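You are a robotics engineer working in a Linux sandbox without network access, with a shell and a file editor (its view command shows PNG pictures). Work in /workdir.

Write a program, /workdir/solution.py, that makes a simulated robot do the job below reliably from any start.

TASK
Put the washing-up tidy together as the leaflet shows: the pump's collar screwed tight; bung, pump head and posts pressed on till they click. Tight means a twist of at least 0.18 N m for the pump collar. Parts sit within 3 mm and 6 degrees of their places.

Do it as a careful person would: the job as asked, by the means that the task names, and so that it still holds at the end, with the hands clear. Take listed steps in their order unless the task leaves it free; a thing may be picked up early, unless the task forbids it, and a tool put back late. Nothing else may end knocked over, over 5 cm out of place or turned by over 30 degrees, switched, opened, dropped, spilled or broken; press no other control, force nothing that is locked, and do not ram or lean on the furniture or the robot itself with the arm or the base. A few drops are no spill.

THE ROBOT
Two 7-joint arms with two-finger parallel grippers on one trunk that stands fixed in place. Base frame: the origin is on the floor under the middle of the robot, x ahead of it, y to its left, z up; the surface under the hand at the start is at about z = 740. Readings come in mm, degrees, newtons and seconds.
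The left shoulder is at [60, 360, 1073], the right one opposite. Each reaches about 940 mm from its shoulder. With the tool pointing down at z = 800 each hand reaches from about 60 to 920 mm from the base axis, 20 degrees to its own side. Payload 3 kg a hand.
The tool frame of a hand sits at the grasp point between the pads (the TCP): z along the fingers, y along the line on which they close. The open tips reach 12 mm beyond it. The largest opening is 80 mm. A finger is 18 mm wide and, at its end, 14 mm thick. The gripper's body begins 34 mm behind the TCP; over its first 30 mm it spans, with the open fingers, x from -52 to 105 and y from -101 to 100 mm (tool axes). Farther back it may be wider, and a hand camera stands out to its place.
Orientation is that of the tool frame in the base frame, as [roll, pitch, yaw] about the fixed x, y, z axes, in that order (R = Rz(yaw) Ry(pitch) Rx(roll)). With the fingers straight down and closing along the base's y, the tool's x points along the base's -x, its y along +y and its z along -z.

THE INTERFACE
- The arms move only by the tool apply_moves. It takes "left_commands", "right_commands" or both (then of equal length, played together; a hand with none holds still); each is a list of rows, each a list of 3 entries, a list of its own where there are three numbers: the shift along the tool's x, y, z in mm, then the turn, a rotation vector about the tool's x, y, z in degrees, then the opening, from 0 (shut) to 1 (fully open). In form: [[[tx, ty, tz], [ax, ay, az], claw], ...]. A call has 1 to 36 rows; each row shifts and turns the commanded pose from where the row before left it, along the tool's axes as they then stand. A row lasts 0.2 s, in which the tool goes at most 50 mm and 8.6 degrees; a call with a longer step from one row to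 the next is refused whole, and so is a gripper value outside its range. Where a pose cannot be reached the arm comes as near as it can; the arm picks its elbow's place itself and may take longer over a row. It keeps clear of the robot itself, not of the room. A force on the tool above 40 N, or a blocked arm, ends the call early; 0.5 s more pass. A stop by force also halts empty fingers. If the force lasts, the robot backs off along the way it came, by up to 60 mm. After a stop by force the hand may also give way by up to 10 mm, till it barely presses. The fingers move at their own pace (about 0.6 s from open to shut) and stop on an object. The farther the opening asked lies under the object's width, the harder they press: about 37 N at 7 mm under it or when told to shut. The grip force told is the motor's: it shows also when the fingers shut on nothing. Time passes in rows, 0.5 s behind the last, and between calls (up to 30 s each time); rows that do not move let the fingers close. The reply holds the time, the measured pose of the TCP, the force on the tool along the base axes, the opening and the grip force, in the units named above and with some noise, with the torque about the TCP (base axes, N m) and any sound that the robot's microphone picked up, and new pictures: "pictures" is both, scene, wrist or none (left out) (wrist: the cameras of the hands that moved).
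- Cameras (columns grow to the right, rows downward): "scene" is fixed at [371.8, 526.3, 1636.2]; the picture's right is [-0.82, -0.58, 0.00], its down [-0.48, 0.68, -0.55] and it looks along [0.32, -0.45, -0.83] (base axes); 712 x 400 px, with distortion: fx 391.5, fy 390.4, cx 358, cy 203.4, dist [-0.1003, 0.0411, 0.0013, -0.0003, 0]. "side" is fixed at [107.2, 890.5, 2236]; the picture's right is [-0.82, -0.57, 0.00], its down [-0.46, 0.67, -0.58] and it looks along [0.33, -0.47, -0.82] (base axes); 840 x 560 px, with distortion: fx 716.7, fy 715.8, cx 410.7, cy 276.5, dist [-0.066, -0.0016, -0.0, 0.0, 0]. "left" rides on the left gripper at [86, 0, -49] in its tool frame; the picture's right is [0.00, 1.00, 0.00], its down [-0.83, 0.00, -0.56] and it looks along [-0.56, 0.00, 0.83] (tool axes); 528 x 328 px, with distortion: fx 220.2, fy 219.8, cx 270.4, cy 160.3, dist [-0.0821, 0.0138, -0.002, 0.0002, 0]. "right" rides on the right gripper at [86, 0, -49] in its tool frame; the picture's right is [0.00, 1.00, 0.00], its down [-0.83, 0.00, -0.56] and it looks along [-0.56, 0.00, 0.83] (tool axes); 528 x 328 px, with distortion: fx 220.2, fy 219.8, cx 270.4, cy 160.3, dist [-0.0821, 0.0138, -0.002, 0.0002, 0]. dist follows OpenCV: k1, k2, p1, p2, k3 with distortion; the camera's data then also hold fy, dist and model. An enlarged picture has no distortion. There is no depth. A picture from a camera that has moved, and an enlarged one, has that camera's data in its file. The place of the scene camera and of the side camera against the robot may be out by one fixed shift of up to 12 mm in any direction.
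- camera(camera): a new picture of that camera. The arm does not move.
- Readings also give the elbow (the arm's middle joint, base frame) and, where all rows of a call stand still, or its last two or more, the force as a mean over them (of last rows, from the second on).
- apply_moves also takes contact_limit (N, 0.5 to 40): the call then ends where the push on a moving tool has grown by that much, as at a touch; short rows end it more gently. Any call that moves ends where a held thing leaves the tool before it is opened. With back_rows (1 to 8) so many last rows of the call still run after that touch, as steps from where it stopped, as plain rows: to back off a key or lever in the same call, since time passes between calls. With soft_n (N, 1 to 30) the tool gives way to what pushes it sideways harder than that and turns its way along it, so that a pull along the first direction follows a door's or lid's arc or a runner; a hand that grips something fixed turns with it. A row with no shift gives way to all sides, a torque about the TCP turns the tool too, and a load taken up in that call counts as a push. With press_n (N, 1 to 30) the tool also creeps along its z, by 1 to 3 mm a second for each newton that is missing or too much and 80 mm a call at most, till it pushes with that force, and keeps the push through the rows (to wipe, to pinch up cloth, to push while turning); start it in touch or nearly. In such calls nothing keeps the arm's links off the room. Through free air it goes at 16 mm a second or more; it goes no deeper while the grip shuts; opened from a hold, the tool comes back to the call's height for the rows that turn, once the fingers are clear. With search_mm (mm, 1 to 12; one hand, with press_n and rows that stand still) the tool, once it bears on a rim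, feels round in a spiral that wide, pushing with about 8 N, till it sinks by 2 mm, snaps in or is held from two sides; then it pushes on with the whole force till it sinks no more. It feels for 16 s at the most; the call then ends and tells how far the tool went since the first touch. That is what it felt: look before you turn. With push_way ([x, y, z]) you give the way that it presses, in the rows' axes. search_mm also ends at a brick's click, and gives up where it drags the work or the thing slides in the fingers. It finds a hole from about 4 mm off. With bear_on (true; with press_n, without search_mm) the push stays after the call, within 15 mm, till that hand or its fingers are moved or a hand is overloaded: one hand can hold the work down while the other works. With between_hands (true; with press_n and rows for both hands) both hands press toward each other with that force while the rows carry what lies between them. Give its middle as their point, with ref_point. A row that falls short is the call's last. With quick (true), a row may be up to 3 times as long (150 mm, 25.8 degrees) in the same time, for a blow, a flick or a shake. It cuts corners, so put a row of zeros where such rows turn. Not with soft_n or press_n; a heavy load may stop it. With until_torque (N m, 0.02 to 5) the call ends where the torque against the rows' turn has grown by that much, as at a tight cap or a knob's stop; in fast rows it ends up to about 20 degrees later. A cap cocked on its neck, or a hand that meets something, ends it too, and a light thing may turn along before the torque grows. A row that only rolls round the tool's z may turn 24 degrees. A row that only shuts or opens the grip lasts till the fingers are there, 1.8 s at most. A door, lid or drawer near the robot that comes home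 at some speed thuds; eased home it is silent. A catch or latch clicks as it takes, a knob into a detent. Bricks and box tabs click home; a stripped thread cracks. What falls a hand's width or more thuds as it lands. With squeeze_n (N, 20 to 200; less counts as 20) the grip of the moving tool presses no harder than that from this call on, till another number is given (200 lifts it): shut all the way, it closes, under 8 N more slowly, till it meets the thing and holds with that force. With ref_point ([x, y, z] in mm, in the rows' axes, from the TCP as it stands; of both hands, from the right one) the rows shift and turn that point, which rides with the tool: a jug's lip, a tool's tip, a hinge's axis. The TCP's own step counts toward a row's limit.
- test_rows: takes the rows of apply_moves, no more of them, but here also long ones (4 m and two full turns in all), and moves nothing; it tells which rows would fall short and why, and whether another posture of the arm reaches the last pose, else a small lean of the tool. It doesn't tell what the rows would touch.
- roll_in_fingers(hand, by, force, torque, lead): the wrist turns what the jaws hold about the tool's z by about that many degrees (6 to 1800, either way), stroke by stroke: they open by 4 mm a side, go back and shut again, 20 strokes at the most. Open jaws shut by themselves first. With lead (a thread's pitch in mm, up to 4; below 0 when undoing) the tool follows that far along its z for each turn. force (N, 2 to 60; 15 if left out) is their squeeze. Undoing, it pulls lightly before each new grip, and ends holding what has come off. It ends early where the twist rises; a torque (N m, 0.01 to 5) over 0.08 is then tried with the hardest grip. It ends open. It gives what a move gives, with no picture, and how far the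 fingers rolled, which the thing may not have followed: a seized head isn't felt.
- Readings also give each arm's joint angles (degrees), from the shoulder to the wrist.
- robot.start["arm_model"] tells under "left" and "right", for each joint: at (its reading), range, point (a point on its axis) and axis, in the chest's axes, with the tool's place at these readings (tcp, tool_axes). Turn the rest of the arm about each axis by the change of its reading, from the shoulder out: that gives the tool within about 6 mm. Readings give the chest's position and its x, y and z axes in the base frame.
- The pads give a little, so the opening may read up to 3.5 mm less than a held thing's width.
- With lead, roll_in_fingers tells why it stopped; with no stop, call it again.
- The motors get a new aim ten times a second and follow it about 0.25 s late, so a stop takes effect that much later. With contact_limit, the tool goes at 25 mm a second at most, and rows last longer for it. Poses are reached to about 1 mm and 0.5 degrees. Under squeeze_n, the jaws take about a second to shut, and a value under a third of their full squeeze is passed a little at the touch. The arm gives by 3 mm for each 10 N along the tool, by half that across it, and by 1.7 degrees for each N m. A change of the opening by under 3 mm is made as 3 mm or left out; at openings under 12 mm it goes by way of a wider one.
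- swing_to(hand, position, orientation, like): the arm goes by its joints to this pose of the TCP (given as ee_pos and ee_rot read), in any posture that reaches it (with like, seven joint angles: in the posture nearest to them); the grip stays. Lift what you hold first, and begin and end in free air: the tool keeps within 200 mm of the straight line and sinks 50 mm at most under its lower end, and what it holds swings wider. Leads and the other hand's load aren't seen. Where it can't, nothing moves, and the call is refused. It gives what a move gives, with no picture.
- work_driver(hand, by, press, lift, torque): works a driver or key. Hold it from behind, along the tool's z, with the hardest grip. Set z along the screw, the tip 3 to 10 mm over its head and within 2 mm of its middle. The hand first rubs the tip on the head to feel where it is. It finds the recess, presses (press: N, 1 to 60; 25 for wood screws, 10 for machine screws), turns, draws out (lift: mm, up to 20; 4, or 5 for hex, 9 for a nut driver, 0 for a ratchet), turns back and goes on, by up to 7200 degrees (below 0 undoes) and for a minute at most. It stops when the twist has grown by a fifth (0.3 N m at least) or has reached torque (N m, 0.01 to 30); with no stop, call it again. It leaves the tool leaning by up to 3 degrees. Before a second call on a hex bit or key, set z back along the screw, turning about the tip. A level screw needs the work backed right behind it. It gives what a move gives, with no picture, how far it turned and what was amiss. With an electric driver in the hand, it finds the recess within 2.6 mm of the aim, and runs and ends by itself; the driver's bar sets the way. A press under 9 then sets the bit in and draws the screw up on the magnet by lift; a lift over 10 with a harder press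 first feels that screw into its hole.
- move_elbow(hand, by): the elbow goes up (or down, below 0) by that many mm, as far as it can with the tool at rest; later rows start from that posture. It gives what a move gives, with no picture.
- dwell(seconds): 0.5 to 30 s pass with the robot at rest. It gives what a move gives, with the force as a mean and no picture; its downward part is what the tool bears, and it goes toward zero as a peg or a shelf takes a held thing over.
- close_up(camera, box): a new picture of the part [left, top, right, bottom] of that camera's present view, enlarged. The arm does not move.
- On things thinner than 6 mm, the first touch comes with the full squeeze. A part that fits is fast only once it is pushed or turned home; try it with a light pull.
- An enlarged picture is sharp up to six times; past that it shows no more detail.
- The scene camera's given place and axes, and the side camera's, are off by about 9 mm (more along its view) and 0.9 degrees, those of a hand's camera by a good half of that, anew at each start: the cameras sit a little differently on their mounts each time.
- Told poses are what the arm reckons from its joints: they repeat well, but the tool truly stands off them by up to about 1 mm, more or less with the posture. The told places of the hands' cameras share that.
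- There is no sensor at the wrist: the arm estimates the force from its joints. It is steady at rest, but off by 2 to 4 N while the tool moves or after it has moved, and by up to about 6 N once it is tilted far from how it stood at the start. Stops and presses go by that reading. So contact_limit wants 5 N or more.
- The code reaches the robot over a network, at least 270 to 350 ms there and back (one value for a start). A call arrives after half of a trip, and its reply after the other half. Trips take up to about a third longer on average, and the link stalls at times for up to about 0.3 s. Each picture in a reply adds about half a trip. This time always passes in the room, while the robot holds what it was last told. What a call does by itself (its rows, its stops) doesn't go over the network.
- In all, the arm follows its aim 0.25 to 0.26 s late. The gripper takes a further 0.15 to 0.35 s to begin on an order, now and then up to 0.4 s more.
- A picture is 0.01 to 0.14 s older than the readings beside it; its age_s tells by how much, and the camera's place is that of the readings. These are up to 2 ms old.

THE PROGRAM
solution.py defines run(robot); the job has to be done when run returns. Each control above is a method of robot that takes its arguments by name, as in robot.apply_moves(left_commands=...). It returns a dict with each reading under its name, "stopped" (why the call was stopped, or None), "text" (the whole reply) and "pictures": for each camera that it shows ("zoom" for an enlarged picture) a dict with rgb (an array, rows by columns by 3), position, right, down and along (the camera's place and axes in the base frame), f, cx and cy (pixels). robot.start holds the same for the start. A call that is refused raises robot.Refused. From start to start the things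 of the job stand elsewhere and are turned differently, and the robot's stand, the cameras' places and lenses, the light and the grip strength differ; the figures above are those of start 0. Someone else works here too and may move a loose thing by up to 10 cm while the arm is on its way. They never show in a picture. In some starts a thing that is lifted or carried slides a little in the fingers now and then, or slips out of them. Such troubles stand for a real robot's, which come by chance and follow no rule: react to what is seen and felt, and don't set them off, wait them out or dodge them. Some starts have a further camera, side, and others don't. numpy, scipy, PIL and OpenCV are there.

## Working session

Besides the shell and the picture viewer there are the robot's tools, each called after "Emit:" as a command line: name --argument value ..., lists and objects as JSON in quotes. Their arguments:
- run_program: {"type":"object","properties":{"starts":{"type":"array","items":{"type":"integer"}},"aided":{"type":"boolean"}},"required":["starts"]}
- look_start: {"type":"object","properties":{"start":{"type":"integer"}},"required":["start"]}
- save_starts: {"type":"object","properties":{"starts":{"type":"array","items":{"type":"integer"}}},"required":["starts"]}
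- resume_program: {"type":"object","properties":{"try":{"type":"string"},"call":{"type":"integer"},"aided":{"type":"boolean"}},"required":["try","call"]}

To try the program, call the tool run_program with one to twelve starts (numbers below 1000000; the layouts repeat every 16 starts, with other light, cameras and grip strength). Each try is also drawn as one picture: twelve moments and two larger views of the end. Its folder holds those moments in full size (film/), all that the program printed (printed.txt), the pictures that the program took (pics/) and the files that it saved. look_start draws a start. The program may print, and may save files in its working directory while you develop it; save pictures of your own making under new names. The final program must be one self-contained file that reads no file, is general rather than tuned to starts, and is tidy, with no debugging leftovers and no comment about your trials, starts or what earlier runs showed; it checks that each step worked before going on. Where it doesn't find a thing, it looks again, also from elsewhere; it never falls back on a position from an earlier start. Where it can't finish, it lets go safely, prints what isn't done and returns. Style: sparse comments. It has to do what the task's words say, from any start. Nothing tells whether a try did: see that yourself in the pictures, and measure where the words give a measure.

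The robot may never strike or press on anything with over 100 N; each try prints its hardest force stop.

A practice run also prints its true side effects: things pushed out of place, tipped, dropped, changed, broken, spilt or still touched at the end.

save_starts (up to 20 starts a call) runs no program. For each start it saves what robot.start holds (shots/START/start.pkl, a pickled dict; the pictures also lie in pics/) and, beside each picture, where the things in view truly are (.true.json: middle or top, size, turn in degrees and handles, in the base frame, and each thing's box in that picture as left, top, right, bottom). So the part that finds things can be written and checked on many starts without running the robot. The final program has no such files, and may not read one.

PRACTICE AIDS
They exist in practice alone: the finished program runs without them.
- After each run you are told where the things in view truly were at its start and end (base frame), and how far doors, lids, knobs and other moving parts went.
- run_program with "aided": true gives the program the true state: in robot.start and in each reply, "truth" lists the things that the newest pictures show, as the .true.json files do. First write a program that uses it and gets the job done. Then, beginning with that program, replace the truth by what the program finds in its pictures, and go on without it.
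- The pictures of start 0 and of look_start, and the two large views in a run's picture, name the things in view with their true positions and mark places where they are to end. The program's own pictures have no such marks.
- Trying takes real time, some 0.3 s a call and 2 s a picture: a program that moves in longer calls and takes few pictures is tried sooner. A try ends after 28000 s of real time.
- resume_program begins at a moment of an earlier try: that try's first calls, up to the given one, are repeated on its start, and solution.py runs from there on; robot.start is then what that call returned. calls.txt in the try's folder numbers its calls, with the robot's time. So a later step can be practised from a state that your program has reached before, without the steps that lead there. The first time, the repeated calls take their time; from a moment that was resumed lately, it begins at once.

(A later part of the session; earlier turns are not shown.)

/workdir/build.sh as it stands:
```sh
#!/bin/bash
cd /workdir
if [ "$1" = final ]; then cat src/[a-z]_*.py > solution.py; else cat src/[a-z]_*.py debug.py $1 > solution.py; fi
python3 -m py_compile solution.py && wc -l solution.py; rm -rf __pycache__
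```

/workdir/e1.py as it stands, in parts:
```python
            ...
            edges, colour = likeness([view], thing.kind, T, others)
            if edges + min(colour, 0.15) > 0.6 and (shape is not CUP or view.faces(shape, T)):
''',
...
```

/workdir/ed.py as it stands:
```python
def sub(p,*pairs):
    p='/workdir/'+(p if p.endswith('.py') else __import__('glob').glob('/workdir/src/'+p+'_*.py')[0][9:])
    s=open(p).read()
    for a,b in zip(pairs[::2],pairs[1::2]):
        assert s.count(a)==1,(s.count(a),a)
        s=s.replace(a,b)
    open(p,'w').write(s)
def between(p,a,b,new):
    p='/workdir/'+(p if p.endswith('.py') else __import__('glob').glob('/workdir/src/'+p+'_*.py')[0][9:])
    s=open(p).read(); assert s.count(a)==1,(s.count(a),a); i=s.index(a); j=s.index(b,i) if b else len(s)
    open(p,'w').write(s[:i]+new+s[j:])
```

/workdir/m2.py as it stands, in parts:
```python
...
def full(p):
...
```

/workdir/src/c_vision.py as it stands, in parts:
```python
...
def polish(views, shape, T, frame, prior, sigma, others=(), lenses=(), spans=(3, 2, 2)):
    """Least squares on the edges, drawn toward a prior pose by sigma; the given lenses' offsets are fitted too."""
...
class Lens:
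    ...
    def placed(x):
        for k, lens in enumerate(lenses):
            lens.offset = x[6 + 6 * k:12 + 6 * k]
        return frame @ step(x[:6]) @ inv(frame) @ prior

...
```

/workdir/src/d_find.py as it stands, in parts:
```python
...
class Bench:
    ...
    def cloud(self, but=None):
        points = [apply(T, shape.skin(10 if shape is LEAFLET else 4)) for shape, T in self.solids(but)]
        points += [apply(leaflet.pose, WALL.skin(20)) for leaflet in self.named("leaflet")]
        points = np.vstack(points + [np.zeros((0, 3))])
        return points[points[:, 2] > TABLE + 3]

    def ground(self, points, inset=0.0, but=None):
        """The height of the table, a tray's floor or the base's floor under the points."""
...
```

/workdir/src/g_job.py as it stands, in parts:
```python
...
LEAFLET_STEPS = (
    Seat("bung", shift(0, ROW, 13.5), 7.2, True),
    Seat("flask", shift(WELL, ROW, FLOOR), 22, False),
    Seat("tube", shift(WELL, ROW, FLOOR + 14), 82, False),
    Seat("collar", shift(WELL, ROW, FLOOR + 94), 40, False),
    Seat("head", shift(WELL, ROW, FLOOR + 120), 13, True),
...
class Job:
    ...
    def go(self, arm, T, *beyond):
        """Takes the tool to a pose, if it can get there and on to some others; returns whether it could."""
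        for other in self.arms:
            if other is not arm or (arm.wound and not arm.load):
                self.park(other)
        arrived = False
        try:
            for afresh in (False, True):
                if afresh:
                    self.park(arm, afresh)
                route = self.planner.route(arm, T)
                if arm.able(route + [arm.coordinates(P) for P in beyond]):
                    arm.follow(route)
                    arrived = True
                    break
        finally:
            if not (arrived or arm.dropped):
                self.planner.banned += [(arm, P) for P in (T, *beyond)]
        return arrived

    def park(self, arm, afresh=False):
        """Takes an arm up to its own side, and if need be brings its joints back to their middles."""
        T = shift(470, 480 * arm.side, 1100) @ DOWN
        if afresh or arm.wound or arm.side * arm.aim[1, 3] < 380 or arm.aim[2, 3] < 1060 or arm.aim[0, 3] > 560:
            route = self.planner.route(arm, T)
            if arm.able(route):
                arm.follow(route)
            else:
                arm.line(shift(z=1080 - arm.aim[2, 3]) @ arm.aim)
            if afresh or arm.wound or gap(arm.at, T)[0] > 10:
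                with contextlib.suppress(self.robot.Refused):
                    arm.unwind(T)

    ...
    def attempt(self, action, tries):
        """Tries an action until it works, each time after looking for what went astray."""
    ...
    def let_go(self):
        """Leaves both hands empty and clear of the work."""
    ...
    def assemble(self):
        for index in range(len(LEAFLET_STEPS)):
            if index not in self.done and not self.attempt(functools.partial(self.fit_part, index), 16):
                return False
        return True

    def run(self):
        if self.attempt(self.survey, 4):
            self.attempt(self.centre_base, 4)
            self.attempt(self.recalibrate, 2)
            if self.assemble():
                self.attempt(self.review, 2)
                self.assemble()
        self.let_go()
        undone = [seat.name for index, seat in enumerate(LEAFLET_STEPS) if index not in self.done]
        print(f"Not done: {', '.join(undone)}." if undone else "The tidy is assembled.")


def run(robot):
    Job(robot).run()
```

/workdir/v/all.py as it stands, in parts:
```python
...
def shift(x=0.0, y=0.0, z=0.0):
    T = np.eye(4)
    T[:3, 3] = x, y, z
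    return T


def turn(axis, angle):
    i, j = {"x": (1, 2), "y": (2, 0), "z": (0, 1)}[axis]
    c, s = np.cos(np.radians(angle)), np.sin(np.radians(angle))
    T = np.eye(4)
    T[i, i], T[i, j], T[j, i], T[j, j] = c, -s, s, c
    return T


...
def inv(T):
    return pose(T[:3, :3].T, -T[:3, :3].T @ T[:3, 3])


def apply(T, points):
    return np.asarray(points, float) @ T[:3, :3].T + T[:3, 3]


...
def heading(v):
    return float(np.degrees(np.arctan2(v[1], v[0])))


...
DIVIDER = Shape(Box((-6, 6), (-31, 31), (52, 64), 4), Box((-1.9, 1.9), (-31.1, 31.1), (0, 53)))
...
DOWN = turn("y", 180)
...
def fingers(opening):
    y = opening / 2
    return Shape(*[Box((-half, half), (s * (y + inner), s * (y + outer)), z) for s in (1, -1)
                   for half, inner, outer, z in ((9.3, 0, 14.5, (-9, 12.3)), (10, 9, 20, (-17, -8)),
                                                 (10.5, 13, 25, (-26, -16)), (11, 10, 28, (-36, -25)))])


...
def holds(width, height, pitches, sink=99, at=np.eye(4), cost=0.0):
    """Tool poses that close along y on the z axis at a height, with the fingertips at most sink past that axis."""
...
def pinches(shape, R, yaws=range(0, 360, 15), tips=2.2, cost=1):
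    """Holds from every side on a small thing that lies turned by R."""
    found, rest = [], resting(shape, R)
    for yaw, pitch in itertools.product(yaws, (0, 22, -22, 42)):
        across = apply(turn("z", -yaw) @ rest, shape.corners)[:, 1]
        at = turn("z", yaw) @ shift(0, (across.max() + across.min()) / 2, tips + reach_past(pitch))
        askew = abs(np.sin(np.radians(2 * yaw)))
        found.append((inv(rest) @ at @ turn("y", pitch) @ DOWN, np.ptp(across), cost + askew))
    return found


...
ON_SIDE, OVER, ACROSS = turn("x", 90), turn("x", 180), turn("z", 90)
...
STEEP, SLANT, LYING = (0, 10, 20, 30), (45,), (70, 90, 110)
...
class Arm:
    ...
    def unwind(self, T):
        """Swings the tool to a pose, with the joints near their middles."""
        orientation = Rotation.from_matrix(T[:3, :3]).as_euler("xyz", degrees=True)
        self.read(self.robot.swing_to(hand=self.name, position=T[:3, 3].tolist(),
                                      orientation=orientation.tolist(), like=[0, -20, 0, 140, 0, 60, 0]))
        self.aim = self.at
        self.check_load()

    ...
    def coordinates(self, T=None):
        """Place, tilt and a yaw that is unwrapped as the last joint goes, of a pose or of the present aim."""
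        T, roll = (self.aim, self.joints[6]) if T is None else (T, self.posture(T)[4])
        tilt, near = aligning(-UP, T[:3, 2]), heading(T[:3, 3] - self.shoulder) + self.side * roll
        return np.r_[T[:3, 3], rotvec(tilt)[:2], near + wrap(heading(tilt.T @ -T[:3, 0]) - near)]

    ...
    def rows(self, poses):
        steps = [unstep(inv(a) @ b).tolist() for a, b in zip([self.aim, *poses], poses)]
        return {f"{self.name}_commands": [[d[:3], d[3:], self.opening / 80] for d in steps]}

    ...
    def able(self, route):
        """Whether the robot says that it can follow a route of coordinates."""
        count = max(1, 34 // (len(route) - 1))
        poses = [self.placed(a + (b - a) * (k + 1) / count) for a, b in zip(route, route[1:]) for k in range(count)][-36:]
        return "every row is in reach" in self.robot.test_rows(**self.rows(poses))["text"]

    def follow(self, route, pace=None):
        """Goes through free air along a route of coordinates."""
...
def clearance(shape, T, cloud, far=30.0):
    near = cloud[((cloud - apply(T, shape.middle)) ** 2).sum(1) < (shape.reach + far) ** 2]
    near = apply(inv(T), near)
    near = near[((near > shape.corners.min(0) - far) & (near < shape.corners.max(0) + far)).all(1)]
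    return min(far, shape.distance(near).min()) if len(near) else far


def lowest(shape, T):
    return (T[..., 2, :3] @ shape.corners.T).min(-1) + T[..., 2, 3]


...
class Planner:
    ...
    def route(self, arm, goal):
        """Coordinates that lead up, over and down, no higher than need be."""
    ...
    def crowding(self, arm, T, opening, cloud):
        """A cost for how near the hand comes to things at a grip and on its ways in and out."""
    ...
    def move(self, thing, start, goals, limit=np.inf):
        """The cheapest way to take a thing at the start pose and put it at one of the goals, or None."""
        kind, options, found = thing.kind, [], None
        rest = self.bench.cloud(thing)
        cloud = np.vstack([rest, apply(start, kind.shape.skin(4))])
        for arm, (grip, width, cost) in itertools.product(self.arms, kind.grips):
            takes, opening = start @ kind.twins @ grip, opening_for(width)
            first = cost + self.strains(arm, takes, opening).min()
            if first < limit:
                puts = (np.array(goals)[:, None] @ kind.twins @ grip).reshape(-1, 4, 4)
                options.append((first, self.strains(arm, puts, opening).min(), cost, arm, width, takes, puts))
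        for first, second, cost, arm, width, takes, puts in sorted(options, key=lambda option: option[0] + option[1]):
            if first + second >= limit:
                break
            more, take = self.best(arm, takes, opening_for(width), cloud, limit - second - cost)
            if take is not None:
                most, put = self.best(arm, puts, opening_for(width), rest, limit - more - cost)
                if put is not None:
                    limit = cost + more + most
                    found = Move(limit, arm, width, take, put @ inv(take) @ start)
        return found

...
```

View /workdir/v/a.png

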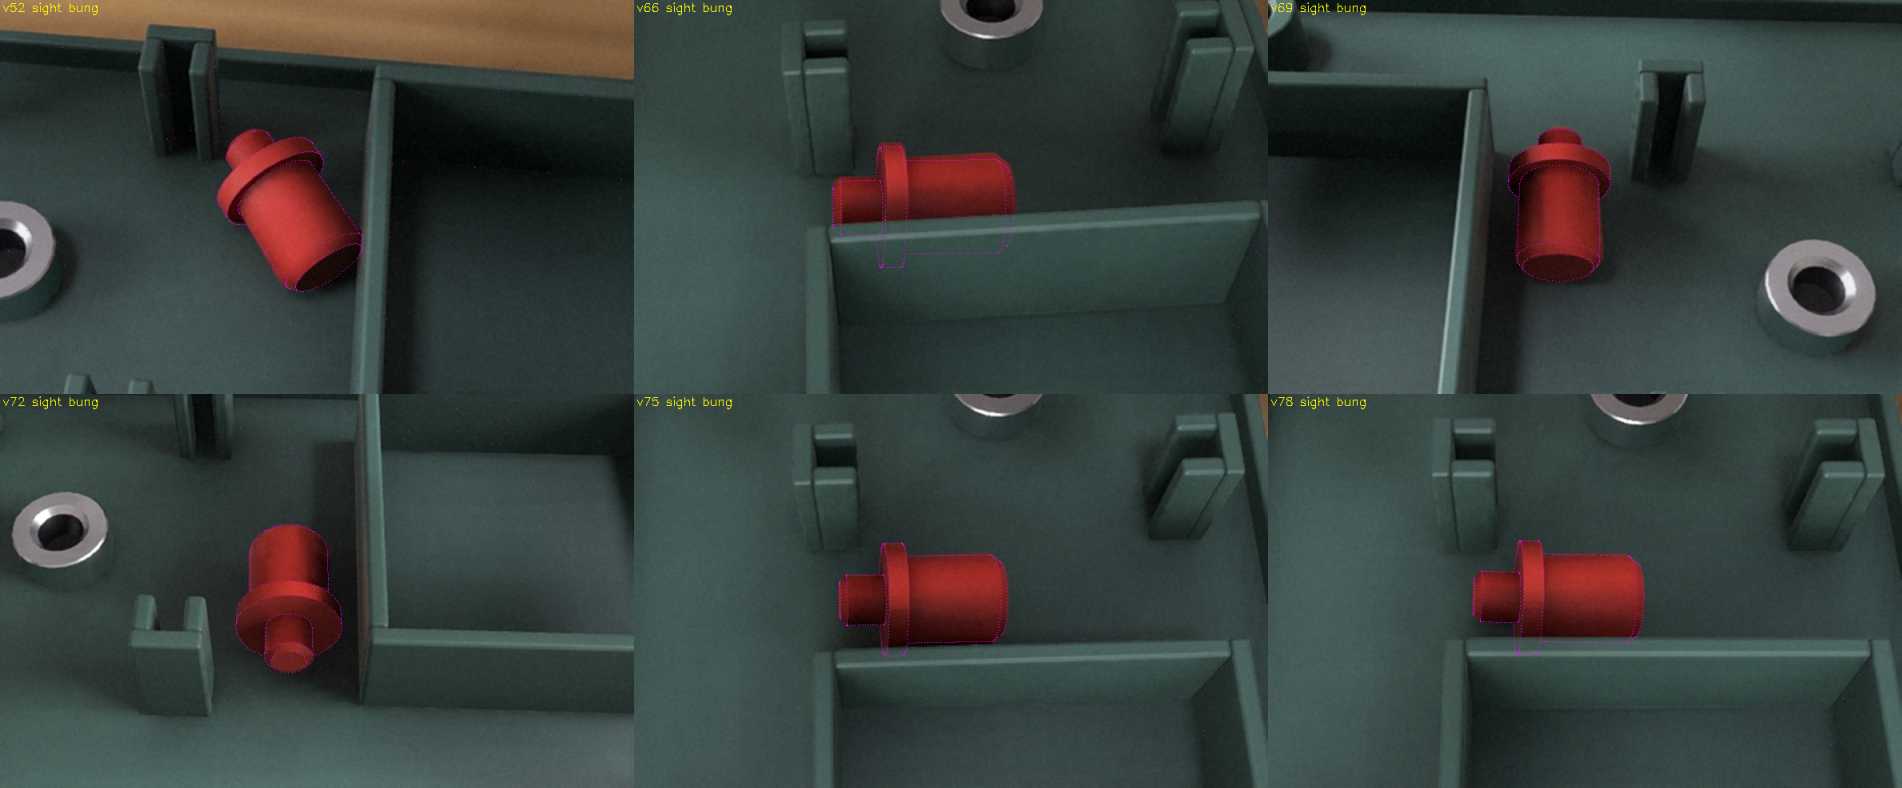

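```bash
cd /workdir && cat > e2.py <<'EOF'
from ed import *
sub('f', '''            if take is not None:
                most, put''', '''            if take is not None and clearance(fingers(round(width)), take, rest) > 0:
                most, put''')
sub('e', "like=[0, -20, 0, 140, 0, 60, 0]", "like=[0, 15, 0, 100, 0, 65, 0]")
sub('g', "edges + min(colour, 0.15) > 0.6 and", "edges + min(colour, 0.15) > 0.72 and",
'''        arrived = False
        try:
''', '''        arrived, further = False, [arm.coordinates(P) for P in beyond]
        try:
''', '''                if arm.able(route + [arm.coordinates(P) for P in beyond]):
                    arm.follow(route)
                    arrived = True
                    break
''', '''                if arm.able(route + further):
                    arm.follow(route)
                    arrived = not (further and arm.wound) or arm.able([arm.coordinates(), *further])
                if arrived:
                    break
''', '''        """Takes an arm up to its own side, and if need be brings its joints back to their middles."""
        T = shift(470, 480 * arm.side, 1100) @ DOWN
        if afresh or arm.wound or arm.side * arm.aim[1, 3] < 380 or arm.aim[2, 3] < 1060 or arm.aim[0, 3] > 560:
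''', '''        """Takes an arm up to its own side, and if need be brings its joints back to their middles.

        The upper arm leans forward there, as it does at work: passing through the upright can wind the shoulder."""
        T = shift(690, 480 * arm.side, 1100) @ DOWN
        if afresh or arm.wound or arm.side * arm.aim[1, 3] < 380 or arm.aim[2, 3] < 1060 or arm.aim[0, 3] > 740:
''')
EOF
python3 e2.py && ./build.sh; grep -c ' swing \[' runs/03[3-9]*/log.txt runs/04[01]*/log.txt | sed 's/runs.//; s/.log.txt//' | tr '\n' ' '
```

```text
2256 solution.py
033_start28:0 033_start29:0 034_start28:0 034_start30:0 034_start31:0 034_start48:2 034_start53:1 034_start54:0 038_start20:2 038_start26:4 038_start27:2 039_start20:1 039_start23:5 039_start27:2 040_start18:1 040_start20:2 040_start27:4 041_start19:0 041_start21:1 041_start24:1 
```

```bash
cd /workdir && awk 'length>120 {print FILENAME": "FNR": "$0}' src/*.py; cat src/a_geom.py; ./build.sh final; python3 -m pyflakes solution.py 2>&1 | head; for n in $(grep -oP '(?<=def )\w+|^[A-Z_]+(?=[ ,])' solution.py | sort -u); do c=$(grep -ow "$n" solution.py | wc -l); [ $c -lt 2 ] && echo unused $n; done
```

```text
src/b_models.py: 164:          [grip for y in (0, -18, 18) for grip in holds(11.5, 59, STEEP + SLANT, at=shift(y=y) @ ACROSS, cost=abs(y) / 9)]
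src/b_models.py: 166:          + holds(62, 52, (66, 86, 106), 4.2, cost=3) + pinches(DIVIDER, turn("y", 86), (90, 270), 1.1, 8), stands=False),
src/b_models.py: 177:          + [grip for yaw in (-20, 0, 20, 160, 180, 200) for grip in holds(17.4, 3, (50, 60, 80, 128), 7.5, turn("z", yaw), 2)]
src/c_vision.py: 77:         """A blurred map of a colour, or of edges that could be upright or, off the clutter, level at twice a heading."""
src/d_find.py: 65:                                  ("upright", points, upright * 1.0), (kind.colour, body, np.full(len(body), kind.vivid)),
src/d_find.py: 243:             T = polish(views, shape, T, shift(*apply(T, shape.middle)), T, np.array([2, 2, 0.01, 0.01, 0.01, 2]), others)
src/e_arm.py: 126:         poses = [self.placed(a + (b - a) * (k + 1) / count) for a, b in zip(route, route[1:]) for k in range(count)][-36:]
src/f_plan.py: 37:             return all(lowest(*body) > self.bench.ground(c[:3]) + 15 and clearance(*body, cloud) > 17 for body in bodies)
src/g_job.py: 22: POKES = [(0, 0)] + [(r * np.cos(a), r * np.sin(a)) for r, n in ((1.1, 4), (2.2, 8)) for a in np.arange(n) * 2 * np.pi / n]
src/g_job.py: 215:         if degrees > 10 or (distance > 2 and self.planner.crowding(arm, take, arm.opening, self.bench.cloud()) == np.inf):
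"""Assembles the washing-up tidy. Lengths are mm, angles degrees, poses 4x4 matrices."""
import collections
import contextlib
import copy
import functools
import itertools

import cv2
import numpy as np
from scipy.ndimage import maximum_filter1d
from scipy.optimize import least_squares
from scipy.spatial import ConvexHull, cKDTree
from scipy.spatial.transform import Rotation

UP = np.array([0.0, 0.0, 1.0])
TABLE = 740.0


# ---------------------------------------------------------------- poses

def shift(x=0.0, y=0.0, z=0.0):
    T = np.eye(4)
    T[:3, 3] = x, y, z
    return T


def turn(axis, angle):
    i, j = {"x": (1, 2), "y": (2, 0), "z": (0, 1)}[axis]
    c, s = np.cos(np.radians(angle)), np.sin(np.radians(angle))
    T = np.eye(4)
    T[i, i], T[i, j], T[j, i], T[j, j] = c, -s, s, c
    return T


def pose(R, p):
    T = np.eye(4)
    T[:3, :3], T[:3, 3] = R, p
    return T


def inv(T):
    return pose(T[:3, :3].T, -T[:3, :3].T @ T[:3, 3])


def apply(T, points):
    return np.asarray(points, float) @ T[:3, :3].T + T[:3, 3]


def rotation(vector):
    return Rotation.from_rotvec(vector, degrees=True).as_matrix()


def rotvec(R):
    return Rotation.from_matrix(R[:3, :3]).as_rotvec(degrees=True)


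def step(d):
    return pose(rotation(d[3:]), d[:3])


def unstep(T):
    return np.r_[T[:3, 3], rotvec(T)]


def unit(v):
    return v / np.maximum(np.linalg.norm(v, axis=-1, keepdims=True), 1e-9)


def angle(a, b):
    return float(np.degrees(np.arccos(np.clip(unit(a) @ unit(b), -1, 1))))


def aligning(a, b):
    """The least rotation that takes direction a to b."""
    axis = np.cross(a, b)
    if np.linalg.norm(axis) < 1e-9:
        axis = np.cross(a, [0.6, 0.8, 0.01])
    return rotation(unit(axis) * angle(a, b))


def heading(v):
    return float(np.degrees(np.arctan2(v[1], v[0])))


def wrap(a, period=360):
    return (a + period / 2) % period - period / 2


def flat(T):
    return shift(*T[:2, 3], TABLE) @ turn("z", heading(T[:, 0]))


def gap(A, B):
    d = unstep(inv(A) @ B)
    return np.linalg.norm(d[:3]), np.linalg.norm(d[3:])


# ---------------------------------------------------------------- solids

def spread(length, pitch):
    n = max(1, int(round(length / pitch)))
    return (np.arange(n) + 0.5) / n


class Box:
    def __init__(self, x, y, z, radius=0.0, frame=np.eye(4)):
        limits = np.array([x, y, z], float)
        self.frame = frame @ shift(*limits.mean(1))
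        self.half = np.abs(limits[:, 1] - limits[:, 0]) / 2
        self.radius = radius
        self.length = 8 * self.half.sum()

    def edges(self, eye, pitch):
        core = self.half - self.radius
        points, tangents = [], []
        for k in range(3):
            i, j = (k + 1) % 3, (k + 2) % 3
            along = (spread(2 * core[k], pitch) * 2 - 1) * core[k]
            for a, b in itertools.product((-1, 1), repeat=2):
                corner = np.array([a * core[i], b * core[j]])
                offsets = [np.zeros(2)]
                if self.radius:
                    v = eye[[i, j]] - corner
                    half = np.arccos(min(1, self.radius / np.linalg.norm(v)))
                    limbs = np.arctan2(v[1], v[0]) + np.array([-half, half])
                    offsets = [n for n in np.c_[np.cos(limbs), np.sin(limbs)] if n[0] * a > 0 and n[1] * b > 0]
                for n in offsets:
                    p = np.zeros((len(along), 3))
                    p[:, k], p[:, [i, j]] = along, corner + n * self.radius
                    points.append(p)
                    tangents.append(np.tile(np.eye(3)[k], (len(p), 1)))
        return np.vstack(points + [np.zeros((0, 3))]), np.vstack(tangents + [np.zeros((0, 3))])

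    def hit(self, eye, rays):
        rays, best = np.where(np.abs(rays) < 1e-9, 1e-9, rays), np.inf
        for inset in [*(1 - np.eye(3)), 0.45] if self.radius > 2 else [0.45]:
            half = np.maximum(self.half - 0.05 - inset * self.radius, 0.01)
            a, b = (-half - eye) / rays, (half - eye) / rays
            near, far = np.minimum(a, b).max(1), np.maximum(a, b).min(1)
            best = np.minimum(best, np.where((near < far) & (near > 0), near, np.inf))
        return best

    def distance(self, p):
        q = np.abs(p) - self.half + self.radius
        return np.linalg.norm(np.maximum(q, 0), axis=-1) + np.minimum(q.max(-1), 0) - self.radius

    def hulls(self):
        return [np.array(list(itertools.product((-1, 1), repeat=3))) * (self.half - 0.3 * self.radius)]

    def skin(self, pitch):
        axes = [np.linspace(-h, h, int(2 * h / pitch) + 2) for h in self.half - 0.25 * self.radius]
        p = np.stack(np.meshgrid(*axes), -1).reshape(-1, 3)
        return p[(np.abs(p) > self.half - 0.25 * self.radius - 1e-6).any(1)]


class Lathe:
    """A solid turned about z from a profile of (radius, z) corners."""

    def __init__(self, profile, frame=np.eye(4)):
        self.frame = frame
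        self.profile = np.array(profile, float)
        self.sides = np.c_[self.profile[:-1], self.profile[1:]]
        self.half = np.array([self.profile[:, 0].max()] * 2 + [np.abs(self.profile[:, 1]).max()])
        self.length = 2 * np.pi * self.profile[:, 0].sum() + 2 * np.abs(np.diff(self.profile[:, 1])).sum()
        self.drums = [(max(r0, r1), min(z0, z1), max(z0, z1)) for r0, z0, r1, z1 in self.sides if z1 > z0]

    @staticmethod
    def ring(r, z, a):
        return np.c_[r * np.cos(a), r * np.sin(a), np.broadcast_to(z, np.broadcast(r, z, a).shape)]

    def edges(self, eye, pitch):
        points, tangents = [], []
        for r, z in self.profile:
            if r > 0:
                a = spread(max(2 * np.pi * r, 12 * pitch), pitch) * 2 * np.pi
                points.append(self.ring(r, z, a))
                tangents.append(self.ring(1, 0, a + np.pi / 2))
        for r0, z0, r1, z1 in self.sides:
            if z1 - z0 > 1.2:
                c = (r0 + (eye[2] - z0) * (r1 - r0) / (z1 - z0)) / max(np.hypot(*eye[:2]), 1e-6)
                if abs(c) < 1:
                    s = spread(z1 - z0, pitch * 0.7)
                    for a in np.arctan2(eye[1], eye[0]) + np.array([-1, 1]) * np.arccos(c):
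                        points.append(self.ring(r0 + s * (r1 - r0), z0 + s * (z1 - z0), a))
                        tangents.append(np.tile(unit(self.ring(r1 - r0, z1 - z0, a)), (len(s), 1)))
        return np.vstack(points), np.vstack(tangents)

    def hit(self, eye, rays):
        best = np.full(len(rays), np.inf)
        dz = np.where(np.abs(rays[:, 2]) < 1e-9, 1e-9, rays[:, 2])
        dd, ed, ee = (rays[:, :2] ** 2).sum(1), rays[:, :2] @ eye[:2], eye[:2] @ eye[:2]
        for r0, z0, r1, z1 in self.sides:
            if abs(z1 - z0) < 1e-6:
                t = (z0 - eye[2]) / dz
                rr = ee + 2 * t * ed + t * t * dd
                found = [(t, (rr >= min(r0, r1) ** 2) & (rr <= max(r0, r1) ** 2))]
            else:
                slope = (r1 - r0) / (z1 - z0)
                r = r0 + slope * (eye[2] - z0) - 0.02 * np.sign(z1 - z0)
                a, b, c = dd - (slope * dz) ** 2 + 1e-12, ed - r * slope * dz, ee - r * r
                root = np.sqrt(np.maximum(b * b - a * c, 0))
                found = [(t, (root > 0) & ((eye[2] + t * dz - z0) * (eye[2] + t * dz - z1) <= 0))
                         for t in ((-b - root) / a, (-b + root) / a)]
            for t, on in found:
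                best = np.where(on & (t > 0) & (t < best), t, best)
        return best

    def distance(self, p):
        radial, best = np.hypot(p[..., 0], p[..., 1]), np.full(p.shape[:-1], np.inf)
        for r, z0, z1 in self.drums:
            a, b = radial - r, np.maximum(z0 - p[..., 2], p[..., 2] - z1)
            best = np.minimum(best, np.hypot(np.maximum(a, 0), np.maximum(b, 0)) + np.minimum(np.maximum(a, b), 0))
        return best

    def hulls(self):
        a = np.arange(16) * np.pi / 8
        return [np.r_[self.ring(r0, z0, a), self.ring(r1, z1, a)] for r0, z0, r1, z1 in self.sides if z1 > z0]

    def skin(self, pitch):
        points = []
        for r0, z0, r1, z1 in self.sides:
            for s in np.linspace(0, 1, int(np.hypot(r1 - r0, z1 - z0) / pitch) + 2)[:-1]:
                r = r0 + s * (r1 - r0)
                a = spread(2 * np.pi * r, min(pitch, r + 0.1)) * 2 * np.pi
                points.append(self.ring(r, z0 + s * (z1 - z0), a))
        return np.vstack(points)


def rod(radius, z0, z1, frame=np.eye(4)):
    return Lathe([(0, z0), (radius, z0), (radius, z1), (0, z1)], frame)


class Shape:
    def __init__(self, *solids):
        self.solids = solids
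        self.backs = [inv(s.frame) for s in solids]
        self.hulls = [apply(s.frame, h) for s in solids for h in s.hulls()]
        self.corners = np.vstack(self.hulls)
        self.middle = (self.corners.min(0) + self.corners.max(0)) / 2
        self.reach = np.linalg.norm(self.corners - self.middle, axis=1).max()
        self.length = sum(s.length for s in solids)
        self.skins = {}

    def carrying(self, riders):
        """One shape made of this one and of others at poses in its frame."""
        solids = list(self.solids)
        for shape, T in riders:
            for solid in shape.solids:
                solids.append(copy.copy(solid))
                solids[-1].frame = T @ solid.frame
        return Shape(*solids) if riders else self

    def skin(self, pitch):
        if pitch not in self.skins:
            p = np.vstack([apply(s.frame, s.skin(pitch)) for s in self.solids])
            self.skins[pitch] = p[np.unique(np.round(p / (0.5 * pitch)), axis=0, return_index=True)[1]]
        return self.skins[pitch]

    def distance(self, points):
        return np.min([s.distance(apply(b, points)) for s, b in zip(self.solids, self.backs)], axis=0)

    def hides(self, eye, points, slack=0.4):
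        length = np.linalg.norm(points - eye, axis=1)
        rays = (points - eye) / length[:, None]
        hidden = np.zeros(len(points), bool)
        for solid, back in zip(self.solids, self.backs):
            e, r = apply(back, eye), rays @ back[:3, :3].T
            near = np.flatnonzero(~hidden & (e @ e - (r @ e) ** 2 < solid.half @ solid.half))
            if len(near):
                hidden[near] = solid.hit(e, r[near]) < length[near] - slack
        return hidden

    def edges(self, eye, pitch):
        """Points and tangents of the creases and outlines that are seen from the eye."""
        points, tangents = [], []
        for solid, back in zip(self.solids, self.backs):
            p, t = solid.edges(apply(back, eye), pitch)
            points.append(apply(solid.frame, p))
            tangents.append(t @ solid.frame[:3, :3].T)
        points, tangents = np.vstack(points), np.vstack(tangents)
        seen = ~self.hides(eye, points)
        return points[seen], tangents[seen]
2160 solution.py
python3.13: No module named pyflakes
```

```bash
cd /workdir && cat > e3.py <<'EOF'
from ed import *
sub('b', '''         [grip for y in (0, -18, 18) for grip in holds(11.5, 59, STEEP + SLANT, at=shift(y=y) @ ACROSS, cost=abs(y) / 9)]
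''', '''         [grip for y in (0, -18, 18)
          for grip in holds(11.5, 59, STEEP + SLANT, at=shift(y=y) @ ACROSS, cost=abs(y) / 9)]
''', '''pinches(DIVIDER, turn("y", 86), (90, 270), 1.1, 8), stands=False),''', '''pinches(DIVIDER, turn("y", 86), (90, 270), 1.1, 8),
         stands=False),''',
'''(-20, 0, 20, 160, 180, 200) for grip in holds''', '''(-20, 0, 20, 160, 180, 200)
            for grip in holds''',
'''        askew = abs(np.sin(np.radians(2 * yaw)))
        found.append((inv(rest) @ at @ turn("y", pitch) @ DOWN, np.ptp(across), cost + askew))''',
'''        oblique = abs(np.sin(np.radians(2 * yaw)))
        found.append((inv(rest) @ at @ turn("y", pitch) @ DOWN, np.ptp(across), cost + oblique))''')
sub('c', "A blurred map of a colour, or of edges that could be upright or, off the clutter, level at twice a heading.",
         "A blurred map of a colour, of upright edges, or of level ones off the clutter by twice their heading.")
sub('d', '''                                 ("upright", points, upright * 1.0), (kind.colour, body, np.full(len(body), kind.vivid)),
''', '''                                 ("upright", points, upright * 1.0),
                                 (kind.colour, body, np.full(len(body), kind.vivid)),
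''', '''            T = polish(views, shape, T, shift(*apply(T, shape.middle)), T, np.array([2, 2, 0.01, 0.01, 0.01, 2]), others)
''', '''            sliding = np.array([2, 2, 0.01, 0.01, 0.01, 2])
            T = polish(views, shape, T, shift(*apply(T, shape.middle)), T, sliding, others)
''')
sub('e', '''        poses = [self.placed(a + (b - a) * (k + 1) / count) for a, b in zip(route, route[1:]) for k in range(count)][-36:]
        return "every row is in reach" in self.robot.test_rows(**self.rows(poses))["text"]
''', '''        poses = [self.placed(a + (b - a) * (k + 1) / count) for a, b in zip(route, route[1:]) for k in range(count)]
        return "every row is in reach" in self.robot.test_rows(**self.rows(poses[-36:]))["text"]
''')
sub('f', '''            return all(lowest(*body) > self.bench.ground(c[:3]) + 15 and clearance(*body, cloud) > 17 for body in bodies)
''', '''            floor = self.bench.ground(c[:3])
            return all(lowest(*body) > floor + 15 and clearance(*body, cloud) > 17 for body in bodies)
''')
sub('g', '''POKES = [(0, 0)] + [(r * np.cos(a), r * np.sin(a)) for r, n in ((1.1, 4), (2.2, 8)) for a in np.arange(n) * 2 * np.pi / n]
''', '''POKES = [(0, 0)] + [r * turn("z", yaw)[:2, 0] for r, pitch in ((1.1, 90), (2.2, 45)) for yaw in range(0, 360, pitch)]
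''', '''        if degrees > 10 or (distance > 2 and self.planner.crowding(arm, take, arm.opening, self.bench.cloud()) == np.inf):
''', '''        crowded = distance > 2 and self.planner.crowding(arm, take, arm.opening, self.bench.cloud()) == np.inf
        if crowded or degrees > 10:
''', '''        if self.attempt(self.survey, 4):
            self.attempt(self.centre_base, 4)
            self.attempt(self.recalibrate, 2)
            if self.assemble():
                self.attempt(self.review, 2)
                self.assemble()
        self.let_go()
        undone = [seat.name for index, seat in enumerate(LEAFLET_STEPS) if index not in self.done]
        print(f"Not done: {', '.join(undone)}." if undone else "The tidy is assembled.")
''', '''        try:
            if self.attempt(self.survey, 4):
                self.attempt(self.centre_base, 4)
                self.attempt(self.recalibrate, 2)
                if self.assemble():
                    self.attempt(self.review, 2)
                    self.assemble()
        finally:
            self.let_go()
            undone = [seat.name for index, seat in enumerate(LEAFLET_STEPS) if index not in self.done]
            print(f"Not done: {', '.join(undone)}." if undone else "The tidy is assembled.")
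''')
EOF
python3 e3.py && ./build.sh && awk 'length>120 {print FILENAME": "FNR": "$0}' src/*.py; cp -r src src_0
```

```text
2265 solution.py
```

Emit:
run_program --starts '[67,64,65,66,68,69,70,71]' --aided true

```text
start 67: the program ran to its end; ended at 1271 s after 601 calls; force stops 0; side effects: none; picture: runs/043_start67/film.png
truly, at the start (base frame, mm): tidy base middle [700.0, 1.0, 758.0], turned -131.0 degrees; square soap flask middle [949.0, 182.0, 788.0], turned -121.0 degrees; pump tube middle [820.0, 247.0, 809.0], turned -96.0 degrees; sponge divider middle [747.0, -356.0, 777.0], turned -96.0 degrees; sponge divider middle [739.0, -435.0, 777.0], turned -96.0 degrees; brush holder middle [838.0, -344.0, 784.0], turned -96.0 degrees; bamboo bar middle [572.0, -297.0, 752.0], turned -5.0 degrees; pump collar middle [728.0, 368.0, 754.0], turned -96.0 degrees; pump head middle [804.0, 352.0, 759.0], turned 125.0 degrees; drain bung middle [753.0, 242.0, 754.0], turned 41.0 degrees; rail post middle [849.0, -436.0, 827.0], turned -96.0 degrees; rail post middle [844.0, -491.0, 827.0], turned -96.0 degrees; pump insert middle [751.0, 305.0, 785.0], turned -96.0 degrees; rail insert middle [758.0, -397.0, 749.0], turned -96.0 degrees
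truly, at the end (base frame, mm): tidy base middle [490.0, 1.0, 758.0], turned 90.0 degrees; square soap flask middle [501.0, -87.0, 801.0], turned -1.0 degrees; pump tube middle [501.0, -87.0, 827.0], turned -168.0 degrees; sponge divider middle [502.0, 26.0, 785.0], turned 90.0 degrees; sponge divider middle [502.0, -24.0, 785.0], turned -90.0 degrees; brush holder middle [502.0, 89.0, 792.0], turned 2.0 degrees; bamboo bar middle [448.0, 2.0, 908.0], turned 90.0 degrees; pump collar middle [501.0, -87.0, 847.0], turned 156.0 degrees; pump head middle [514.0, -87.0, 887.0], turned 91.0 degrees; drain bung middle [502.0, 1.0, 767.0], turned -58.0 degrees; rail post middle [448.0, 106.0, 836.0], turned 120.0 degrees; rail post middle [448.0, -104.0, 836.0], turned 30.0 degrees; rail insert middle [758.0, -397.0, 749.0], turned -96.0 degrees; pump insert middle [751.0, 305.0, 785.0], turned -97.0 degrees
Trying again: the hand missed the bung
The tidy is assembled.

start 64: the program ran to its end; ended at 1013 s after 507 calls; force stops 0; side effects: none; picture: runs/043_start64/film.png
truly, at the start (base frame, mm): tidy base middle [735.0, 61.0, 758.0], turned -176.0 degrees; square soap flask middle [853.0, 253.0, 788.0], turned -67.0 degrees; pump tube middle [827.0, 386.0, 809.0], turned -100.0 degrees; sponge divider middle [730.0, -200.0, 777.0], turned -98.0 degrees; sponge divider middle [718.0, -279.0, 777.0], turned -98.0 degrees; brush holder middle [821.0, -193.0, 784.0], turned -98.0 degrees; bamboo bar middle [725.0, -43.0, 746.0], turned 2.0 degrees; pump collar middle [731.0, 508.0, 754.0], turned 165.0 degrees; pump head middle [708.0, 452.0, 759.0], turned -100.0 degrees; drain bung middle [772.0, 405.0, 754.0], turned -176.0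 degrees; rail post middle [828.0, -285.0, 827.0], turned -98.0 degrees; rail post middle [820.0, -340.0, 827.0], turned -98.0 degrees; pump insert middle [761.0, 448.0, 785.0], turned -100.0 degrees
truly, at the end (base frame, mm): tidy base middle [488.0, -99.0, 758.0], turned -90.0 degrees; square soap flask middle [476.0, -11.0, 801.0], turned -2.0 degrees; pump tube middle [476.0, -10.0, 827.0], turned 117.0 degrees; sponge divider middle [476.0, -73.0, 785.0], turned -90.0 degrees; sponge divider middle [476.0, -124.0, 785.0], turned 90.0 degrees; brush holder middle [476.0, -186.0, 792.0], turned -31.0 degrees; bamboo bar middle [530.0, -98.0, 908.0], turned 90.0 degrees; pump collar middle [476.0, -11.0, 847.0], turned -20.0 degrees; pump head middle [463.0, -10.0, 887.0], turned -90.0 degrees; drain bung middle [476.0, -99.0, 767.0], turned 15.0 degrees; rail post middle [530.0, -204.0, 836.0], turned -15.0 degrees; rail post middle [530.0, 6.0, 836.0], turned -16.0 degrees; pump insert middle [761.0, 448.0, 785.0], turned -100.0 degrees; rail insert middle [738.0, -242.0, 749.0], turned -98.0 degrees
Trying again: the hand missed the base
The tidy is assembled.

start 65: the program ran to its end; ended at 1179 s after 582 calls; force stops 0; side effects: none; picture: runs/043_start65/film.png
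truly, at the start (base frame, mm): tidy base middle [710.0, 35.0, 758.0], turned 81.0 degrees; square soap flask middle [937.0, 160.0, 788.0], turned -164.0 degrees; pump tube middle [770.0, 352.0, 809.0], turned -94.0 degrees; sponge divider middle [684.0, -230.0, 777.0], turned -82.0 degrees; sponge divider middle [696.0, -309.0, 777.0], turned -82.0 degrees; brush holder middle [771.0, -198.0, 784.0], turned -82.0 degrees; bamboo bar middle [495.0, -129.0, 751.0], turned -30.0 degrees; pump collar middle [674.0, 470.0, 754.0], turned -94.0 degrees; pump head middle [645.0, 373.0, 759.0], turned -180.0 degrees; drain bung middle [694.0, 347.0, 754.0], turned 68.0 degrees; rail post middle [803.0, -284.0, 827.0], turned -82.0 degrees; rail post middle [811.0, -339.0, 827.0], turned -82.0 degrees; rail insert middle [705.0, -268.0, 749.0], turned -82.0 degrees; pump insert middle [699.0, 408.0, 785.0], turned -94.0 degrees; tidy leaflet middle [965.0, -125.0, 873.0], turned -90.0 degrees
truly, at the end (base frame, mm): tidy base middle [533.0, 85.0, 758.0], turned 118.0 degrees; square soap flask middle [584.0, 13.0, 801.0], turned 117.0 degrees; pump tube middle [584.0, 13.0, 827.0], turned -137.0 degrees; sponge divider middle [531.0, 113.0, 785.0], turned 118.0 degrees; sponge divider middle [555.0, 68.0, 785.0], turned -62.0 degrees; brush holder middle [502.0, 169.0, 792.0], turned 73.0 degrees; bamboo bar middle [496.0, 64.0, 908.0], turned -62.0 degrees; pump collar middle [584.0, 13.0, 847.0], turned 155.0 degrees; pump head middle [595.0, 20.0, 887.0], turned 121.0 degrees; drain bung middle [543.0, 90.0, 767.0], turned 42.0 degrees; rail post middle [447.0, 158.0, 836.0], turned 134.0 degrees; rail post middle [544.0, -28.0, 836.0], turned 27.0 degrees;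 pump insert middle [699.0, 408.0, 785.0], turned -94.0 degrees; rail insert middle [704.0, -268.0, 749.0], turned -82.0 degrees
Trying again: the divider was not where it had been seen
The tidy is assembled.

start 66: the program ran to its end; ended at 1026 s after 498 calls; force stops 0; side effects: none; picture: runs/043_start66/film.png
truly, at the start (base frame, mm): tidy base middle [660.0, 104.0, 758.0], turned 144.0 degrees; square soap flask middle [665.0, 293.0, 788.0], turned -114.0 degrees; pump tube middle [725.0, 450.0, 809.0], turned -90.0 degrees; sponge divider middle [637.0, -155.0, 777.0], turned -98.0 degrees; sponge divider middle [627.0, -234.0, 777.0], turned -98.0 degrees; brush holder middle [729.0, -147.0, 784.0], turned -98.0 degrees; bamboo bar middle [551.0, -183.0, 758.0], turned -98.0 degrees; pump collar middle [684.0, 501.0, 754.0], turned 117.0 degrees; pump head middle [611.0, 483.0, 759.0], turned -95.0 degrees; drain bung middle [628.0, 454.0, 754.0], turned 19.0 degrees; rail post middle [737.0, -239.0, 827.0], turned -98.0 degrees; rail post middle [730.0, -293.0, 827.0], turned -98.0 degrees; rail insert middle [647.0, -196.0, 749.0], turned -98.0 degrees; pump insert middle [650.0, 500.0, 785.0], turned -90.0 degrees
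truly, at the end (base frame, mm): tidy base middle [550.0, 99.0, 758.0], turned 165.0 degrees; square soap flask middle [638.0, 88.0, 801.0], turned -106.0 degrees; pump tube middle [638.0, 88.0, 827.0], turned -70.0 degrees; sponge divider middle [578.0, 104.0, 785.0], turned 165.0 degrees; sponge divider middle [528.0, 117.0, 785.0], turned -14.0 degrees; brush holder middle [468.0, 134.0, 792.0], turned -44.0 degrees; bamboo bar middle [538.0, 59.0, 908.0], turned -15.0 degrees; pump collar middle [638.0, 88.0, 847.0], turned 112.0 degrees; pump head middle [641.0, 101.0, 887.0], turned 165.0 degrees; drain bung middle [553.0, 111.0, 767.0], turned 75.0 degrees; rail post middle [437.0, 86.0, 836.0], turned 75.0 degrees; rail post middle [640.0, 31.0, 836.0], turned -120.0 degrees; pump insert middle [655.0, 502.0, 785.0], turned -90.0 degrees
The tidy is assembled.

start 68: the program ran to its end; ended at 1022 s after 490 calls; force stops 0; side effects: none; picture: runs/043_start68/film.png
truly, at the start (base frame, mm): tidy base middle [605.0, 200.0, 758.0], turned 52.0 degrees; square soap flask middle [891.0, 578.0, 788.0], turned 57.0 degrees; pump tube middle [721.0, 454.0, 809.0], turned -88.0 degrees; sponge divider middle [615.0, -104.0, 777.0], turned -90.0 degrees; sponge divider middle [616.0, -184.0, 777.0], turned -90.0 degrees; brush holder middle [705.0, -84.0, 784.0], turned -90.0 degrees; bamboo bar middle [560.0, -30.0, 755.0], turned -154.0 degrees; pump collar middle [612.0, 560.0, 754.0], turned -88.0 degrees; pump head middle [591.0, 494.0, 759.0], turned -88.0 degrees; drain bung middle [696.0, 495.0, 754.0], turned -1.0 degrees; rail post middle [726.0, -173.0, 827.0], turned -90.0 degrees; rail post middle [726.0, -228.0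, 827.0], turned -90.0 degrees; rail insert middle [631.0, -144.0, 749.0], turned -90.0 degrees; pump insert middle [644.0, 501.0, 785.0], turned -88.0 degrees; tidy leaflet middle [925.0, -16.0, 873.0], turned -90.0 degrees
truly, at the end (base frame, mm): tidy base middle [531.0, 160.0, 758.0], turned -180.0 degrees; square soap flask middle [619.0, 172.0, 801.0], turned -91.0 degrees; pump tube middle [619.0, 172.0, 827.0], turned -81.0 degrees; sponge divider middle [557.0, 172.0, 785.0], turned -180.0 degrees; sponge divider middle [507.0, 171.0, 785.0], turned 0.0 degrees; brush holder middle [443.0, 171.0, 792.0], turned 173.0 degrees; bamboo bar middle [532.0, 117.0, 908.0], turned 1.0 degrees; pump collar middle [619.0, 172.0, 847.0], turned -122.0 degrees; pump head middle [619.0, 185.0, 887.0], turned -179.0 degrees; drain bung middle [531.0, 172.0, 767.0], turned 60.0 degrees; rail post middle [426.0, 117.0, 836.0], turned 66.0 degrees; rail post middle [636.0, 118.0, 836.0], turned -60.0 degrees; pump insert middle [644.0, 501.0, 785.0], turned -88.0 degrees
The tidy is assembled.

start 69: the program ran to its end; ended at 1176 s after 626 calls; force stops 0; side effects: none; picture: runs/043_start69/film.png
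truly, at the start (base frame, mm): tidy base middle [734.0, 73.0, 758.0], turned -82.0 degrees; square soap flask middle [871.0, 498.0, 788.0], turned -168.0 degrees; pump tube middle [790.0, 345.0, 809.0], turned -92.0 degrees; sponge divider middle [686.0, -249.0, 777.0], turned -87.0 degrees; sponge divider middle [690.0, -329.0, 777.0], turned -87.0 degrees; brush holder middle [507.0, -14.0, 779.0], turned 86.0 degrees; bamboo bar middle [606.0, -293.0, 758.0], turned -87.0 degrees; pump collar middle [731.0, 461.0, 754.0], turned 179.0 degrees; pump head middle [705.0, 376.0, 759.0], turned 82.0 degrees; drain bung middle [684.0, 331.0, 759.0], turned -92.0 degrees; rail post middle [799.0, -314.0, 827.0], turned -87.0 degrees; rail post middle [802.0, -369.0, 827.0], turned -87.0 degrees; pump insert middle [716.0, 398.0, 785.0], turned -92.0 degrees; rail insert middle [703.0, -289.0, 749.0], turned -87.0 degrees
truly, at the end (base frame, mm): tidy base middle [549.0, 161.0, 758.0], turned 150.0 degrees; square soap flask middle [631.0, 127.0, 801.0], turned 59.0 degrees; pump tube middle [631.0, 127.0, 827.0], turned -92.0 degrees; sponge divider middle [577.0, 159.0, 785.0], turned -30.0 degrees; sponge divider middle [534.0, 183.0, 785.0], turned -30.0 degrees; brush holder middle [479.0, 215.0, 792.0], turned 123.0 degrees; bamboo bar middle [528.0, 125.0, 908.0], turned -30.0 degrees; pump collar middle [631.0, 127.0, 847.0], turned -142.0 degrees; pump head middle [638.0, 138.0, 887.0], turned 150.0 degrees; drain bung middle [555.0, 171.0, 767.0], turned -84.0 degrees; rail post middle [618.0, 71.0, 836.0], turned -46.0 degrees; rail post middle [437.0, 177.0, 836.0], turned -75.0 degrees; pump insert middle [716.0, 398.0, 785.0], turned -92.0 degrees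; rail insert middle [703.0, -289.0, 749.0], turned -87.0 degrees
Trying again: the base slipped out of the fingers
Trying again: the divider slipped out of the fingers
Trying again: the divider does not go into its place
The tidy is assembled.

start 70: the program ran to its end; ended at 994 s after 488 calls; force stops 0; side effects: none; picture: runs/043_start70/film.png
truly, at the start (base frame, mm): tidy base middle [658.0, 206.0, 758.0], turned 52.0 degrees; square soap flask middle [918.0, 288.0, 788.0], turned -100.0 degrees; pump tube middle [799.0, 471.0, 809.0], turned -80.0 degrees; sponge divider middle [654.0, -160.0, 777.0], turned -81.0 degrees; sponge divider middle [667.0, -239.0, 777.0], turned -81.0 degrees; brush holder middle [703.0, -98.0, 784.0], turned -167.0 degrees; bamboo bar middle [579.0, -213.0, 758.0], turned -81.0 degrees; pump collar middle [715.0, 550.0, 754.0], turned -157.0 degrees; pump head middle [665.0, 492.0, 759.0], turned -80.0 degrees; drain bung middle [727.0, 459.0, 754.0], turned -12.0 degrees; rail post middle [774.0, -211.0, 827.0], turned -81.0 degrees; rail post middle [783.0, -266.0, 827.0], turned -81.0 degrees; rail insert middle [675.0, -197.0, 749.0], turned -81.0 degrees; pump insert middle [716.0, 507.0, 785.0], turned -80.0 degrees
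truly, at the end (base frame, mm): tidy base middle [550.0, 99.0, 758.0], turned 165.0 degrees; square soap flask middle [637.0, 88.0, 801.0], turned 165.0 degrees; pump tube middle [638.0, 88.0, 827.0], turned -42.0 degrees; sponge divider middle [577.0, 105.0, 785.0], turned 165.0 degrees; sponge divider middle [529.0, 118.0, 785.0], turned -15.0 degrees; brush holder middle [468.0, 134.0, 792.0], turned -85.0 degrees; bamboo bar middle [540.0, 58.0, 908.0], turned -15.0 degrees; pump collar middle [637.0, 88.0, 847.0], turned 64.0 degrees; pump head middle [641.0, 100.0, 887.0], turned 166.0 degrees; drain bung middle [553.0, 111.0, 767.0], turned 45.0 degrees; rail post middle [640.0, 31.0, 836.0], turned -103.0 degrees; rail post middle [438.0, 86.0, 836.0], turned 76.0 degrees; pump insert middle [716.0, 507.0, 785.0], turned -80.0 degrees
The tidy is assembled.

start 71: the program ran to its end; ended at 1008 s after 490 calls; force stops 0; side effects: none; picture: runs/043_start71/film.png
truly, at the start (base frame, mm): tidy base middle [656.0, 96.0, 758.0], turned 14.0 degrees; square soap flask middle [816.0, 243.0, 788.0], turned 38.0 degrees; pump tube middle [721.0, 354.0, 809.0], turned -93.0 degrees; sponge divider middle [658.0, -241.0, 777.0], turned -92.0 degrees; sponge divider middle [655.0, -321.0, 777.0], turned -92.0 degrees; brush holder middle [368.0, -39.0, 779.0], turned -122.0 degrees; bamboo bar middle [575.0, -279.0, 758.0], turned -92.0 degrees; pump collar middle [622.0, 469.0, 754.0], turned -93.0 degrees; pump head middle [596.0, 406.0, 759.0], turned -93.0 degrees; drain bung middle [623.0, 361.0, 754.0], turned 111.0 degrees; rail post middle [766.0, -314.0, 827.0], turned -92.0 degrees; rail post middle [764.0, -369.0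, 827.0], turned -92.0 degrees; rail insert middle [671.0, -281.0, 749.0], turned -92.0 degrees; pump insert middle [649.0, 408.0, 785.0], turned -93.0 degrees
truly, at the end (base frame, mm): tidy base middle [530.0, 78.0, 758.0], turned 120.0 degrees; square soap flask middle [584.0, 7.0, 801.0], turned 29.0 degrees; pump tube middle [584.0, 7.0, 827.0], turned -136.0 degrees; sponge divider middle [553.0, 62.0, 785.0], turned -60.0 degrees; sponge divider middle [528.0, 106.0, 785.0], turned -60.0 degrees; brush holder middle [497.0, 160.0, 792.0], turned -25.0 degrees; bamboo bar middle [494.0, 57.0, 908.0], turned -60.0 degrees; pump collar middle [584.0, 7.0, 847.0], turned -160.0 degrees; pump head middle [595.0, 14.0, 887.0], turned 120.0 degrees; drain bung middle [540.0, 84.0, 767.0], turned 15.0 degrees; rail post middle [546.0, -34.0, 836.0], turned -116.0 degrees; rail post middle [442.0, 148.0, 836.0], turned 74.0 degrees; pump insert middle [649.0, 407.0, 785.0], turned -93.0 degrees; rail insert middle [672.0, -281.0, 749.0], turned -92.0 degrees
The tidy is assembled.
```

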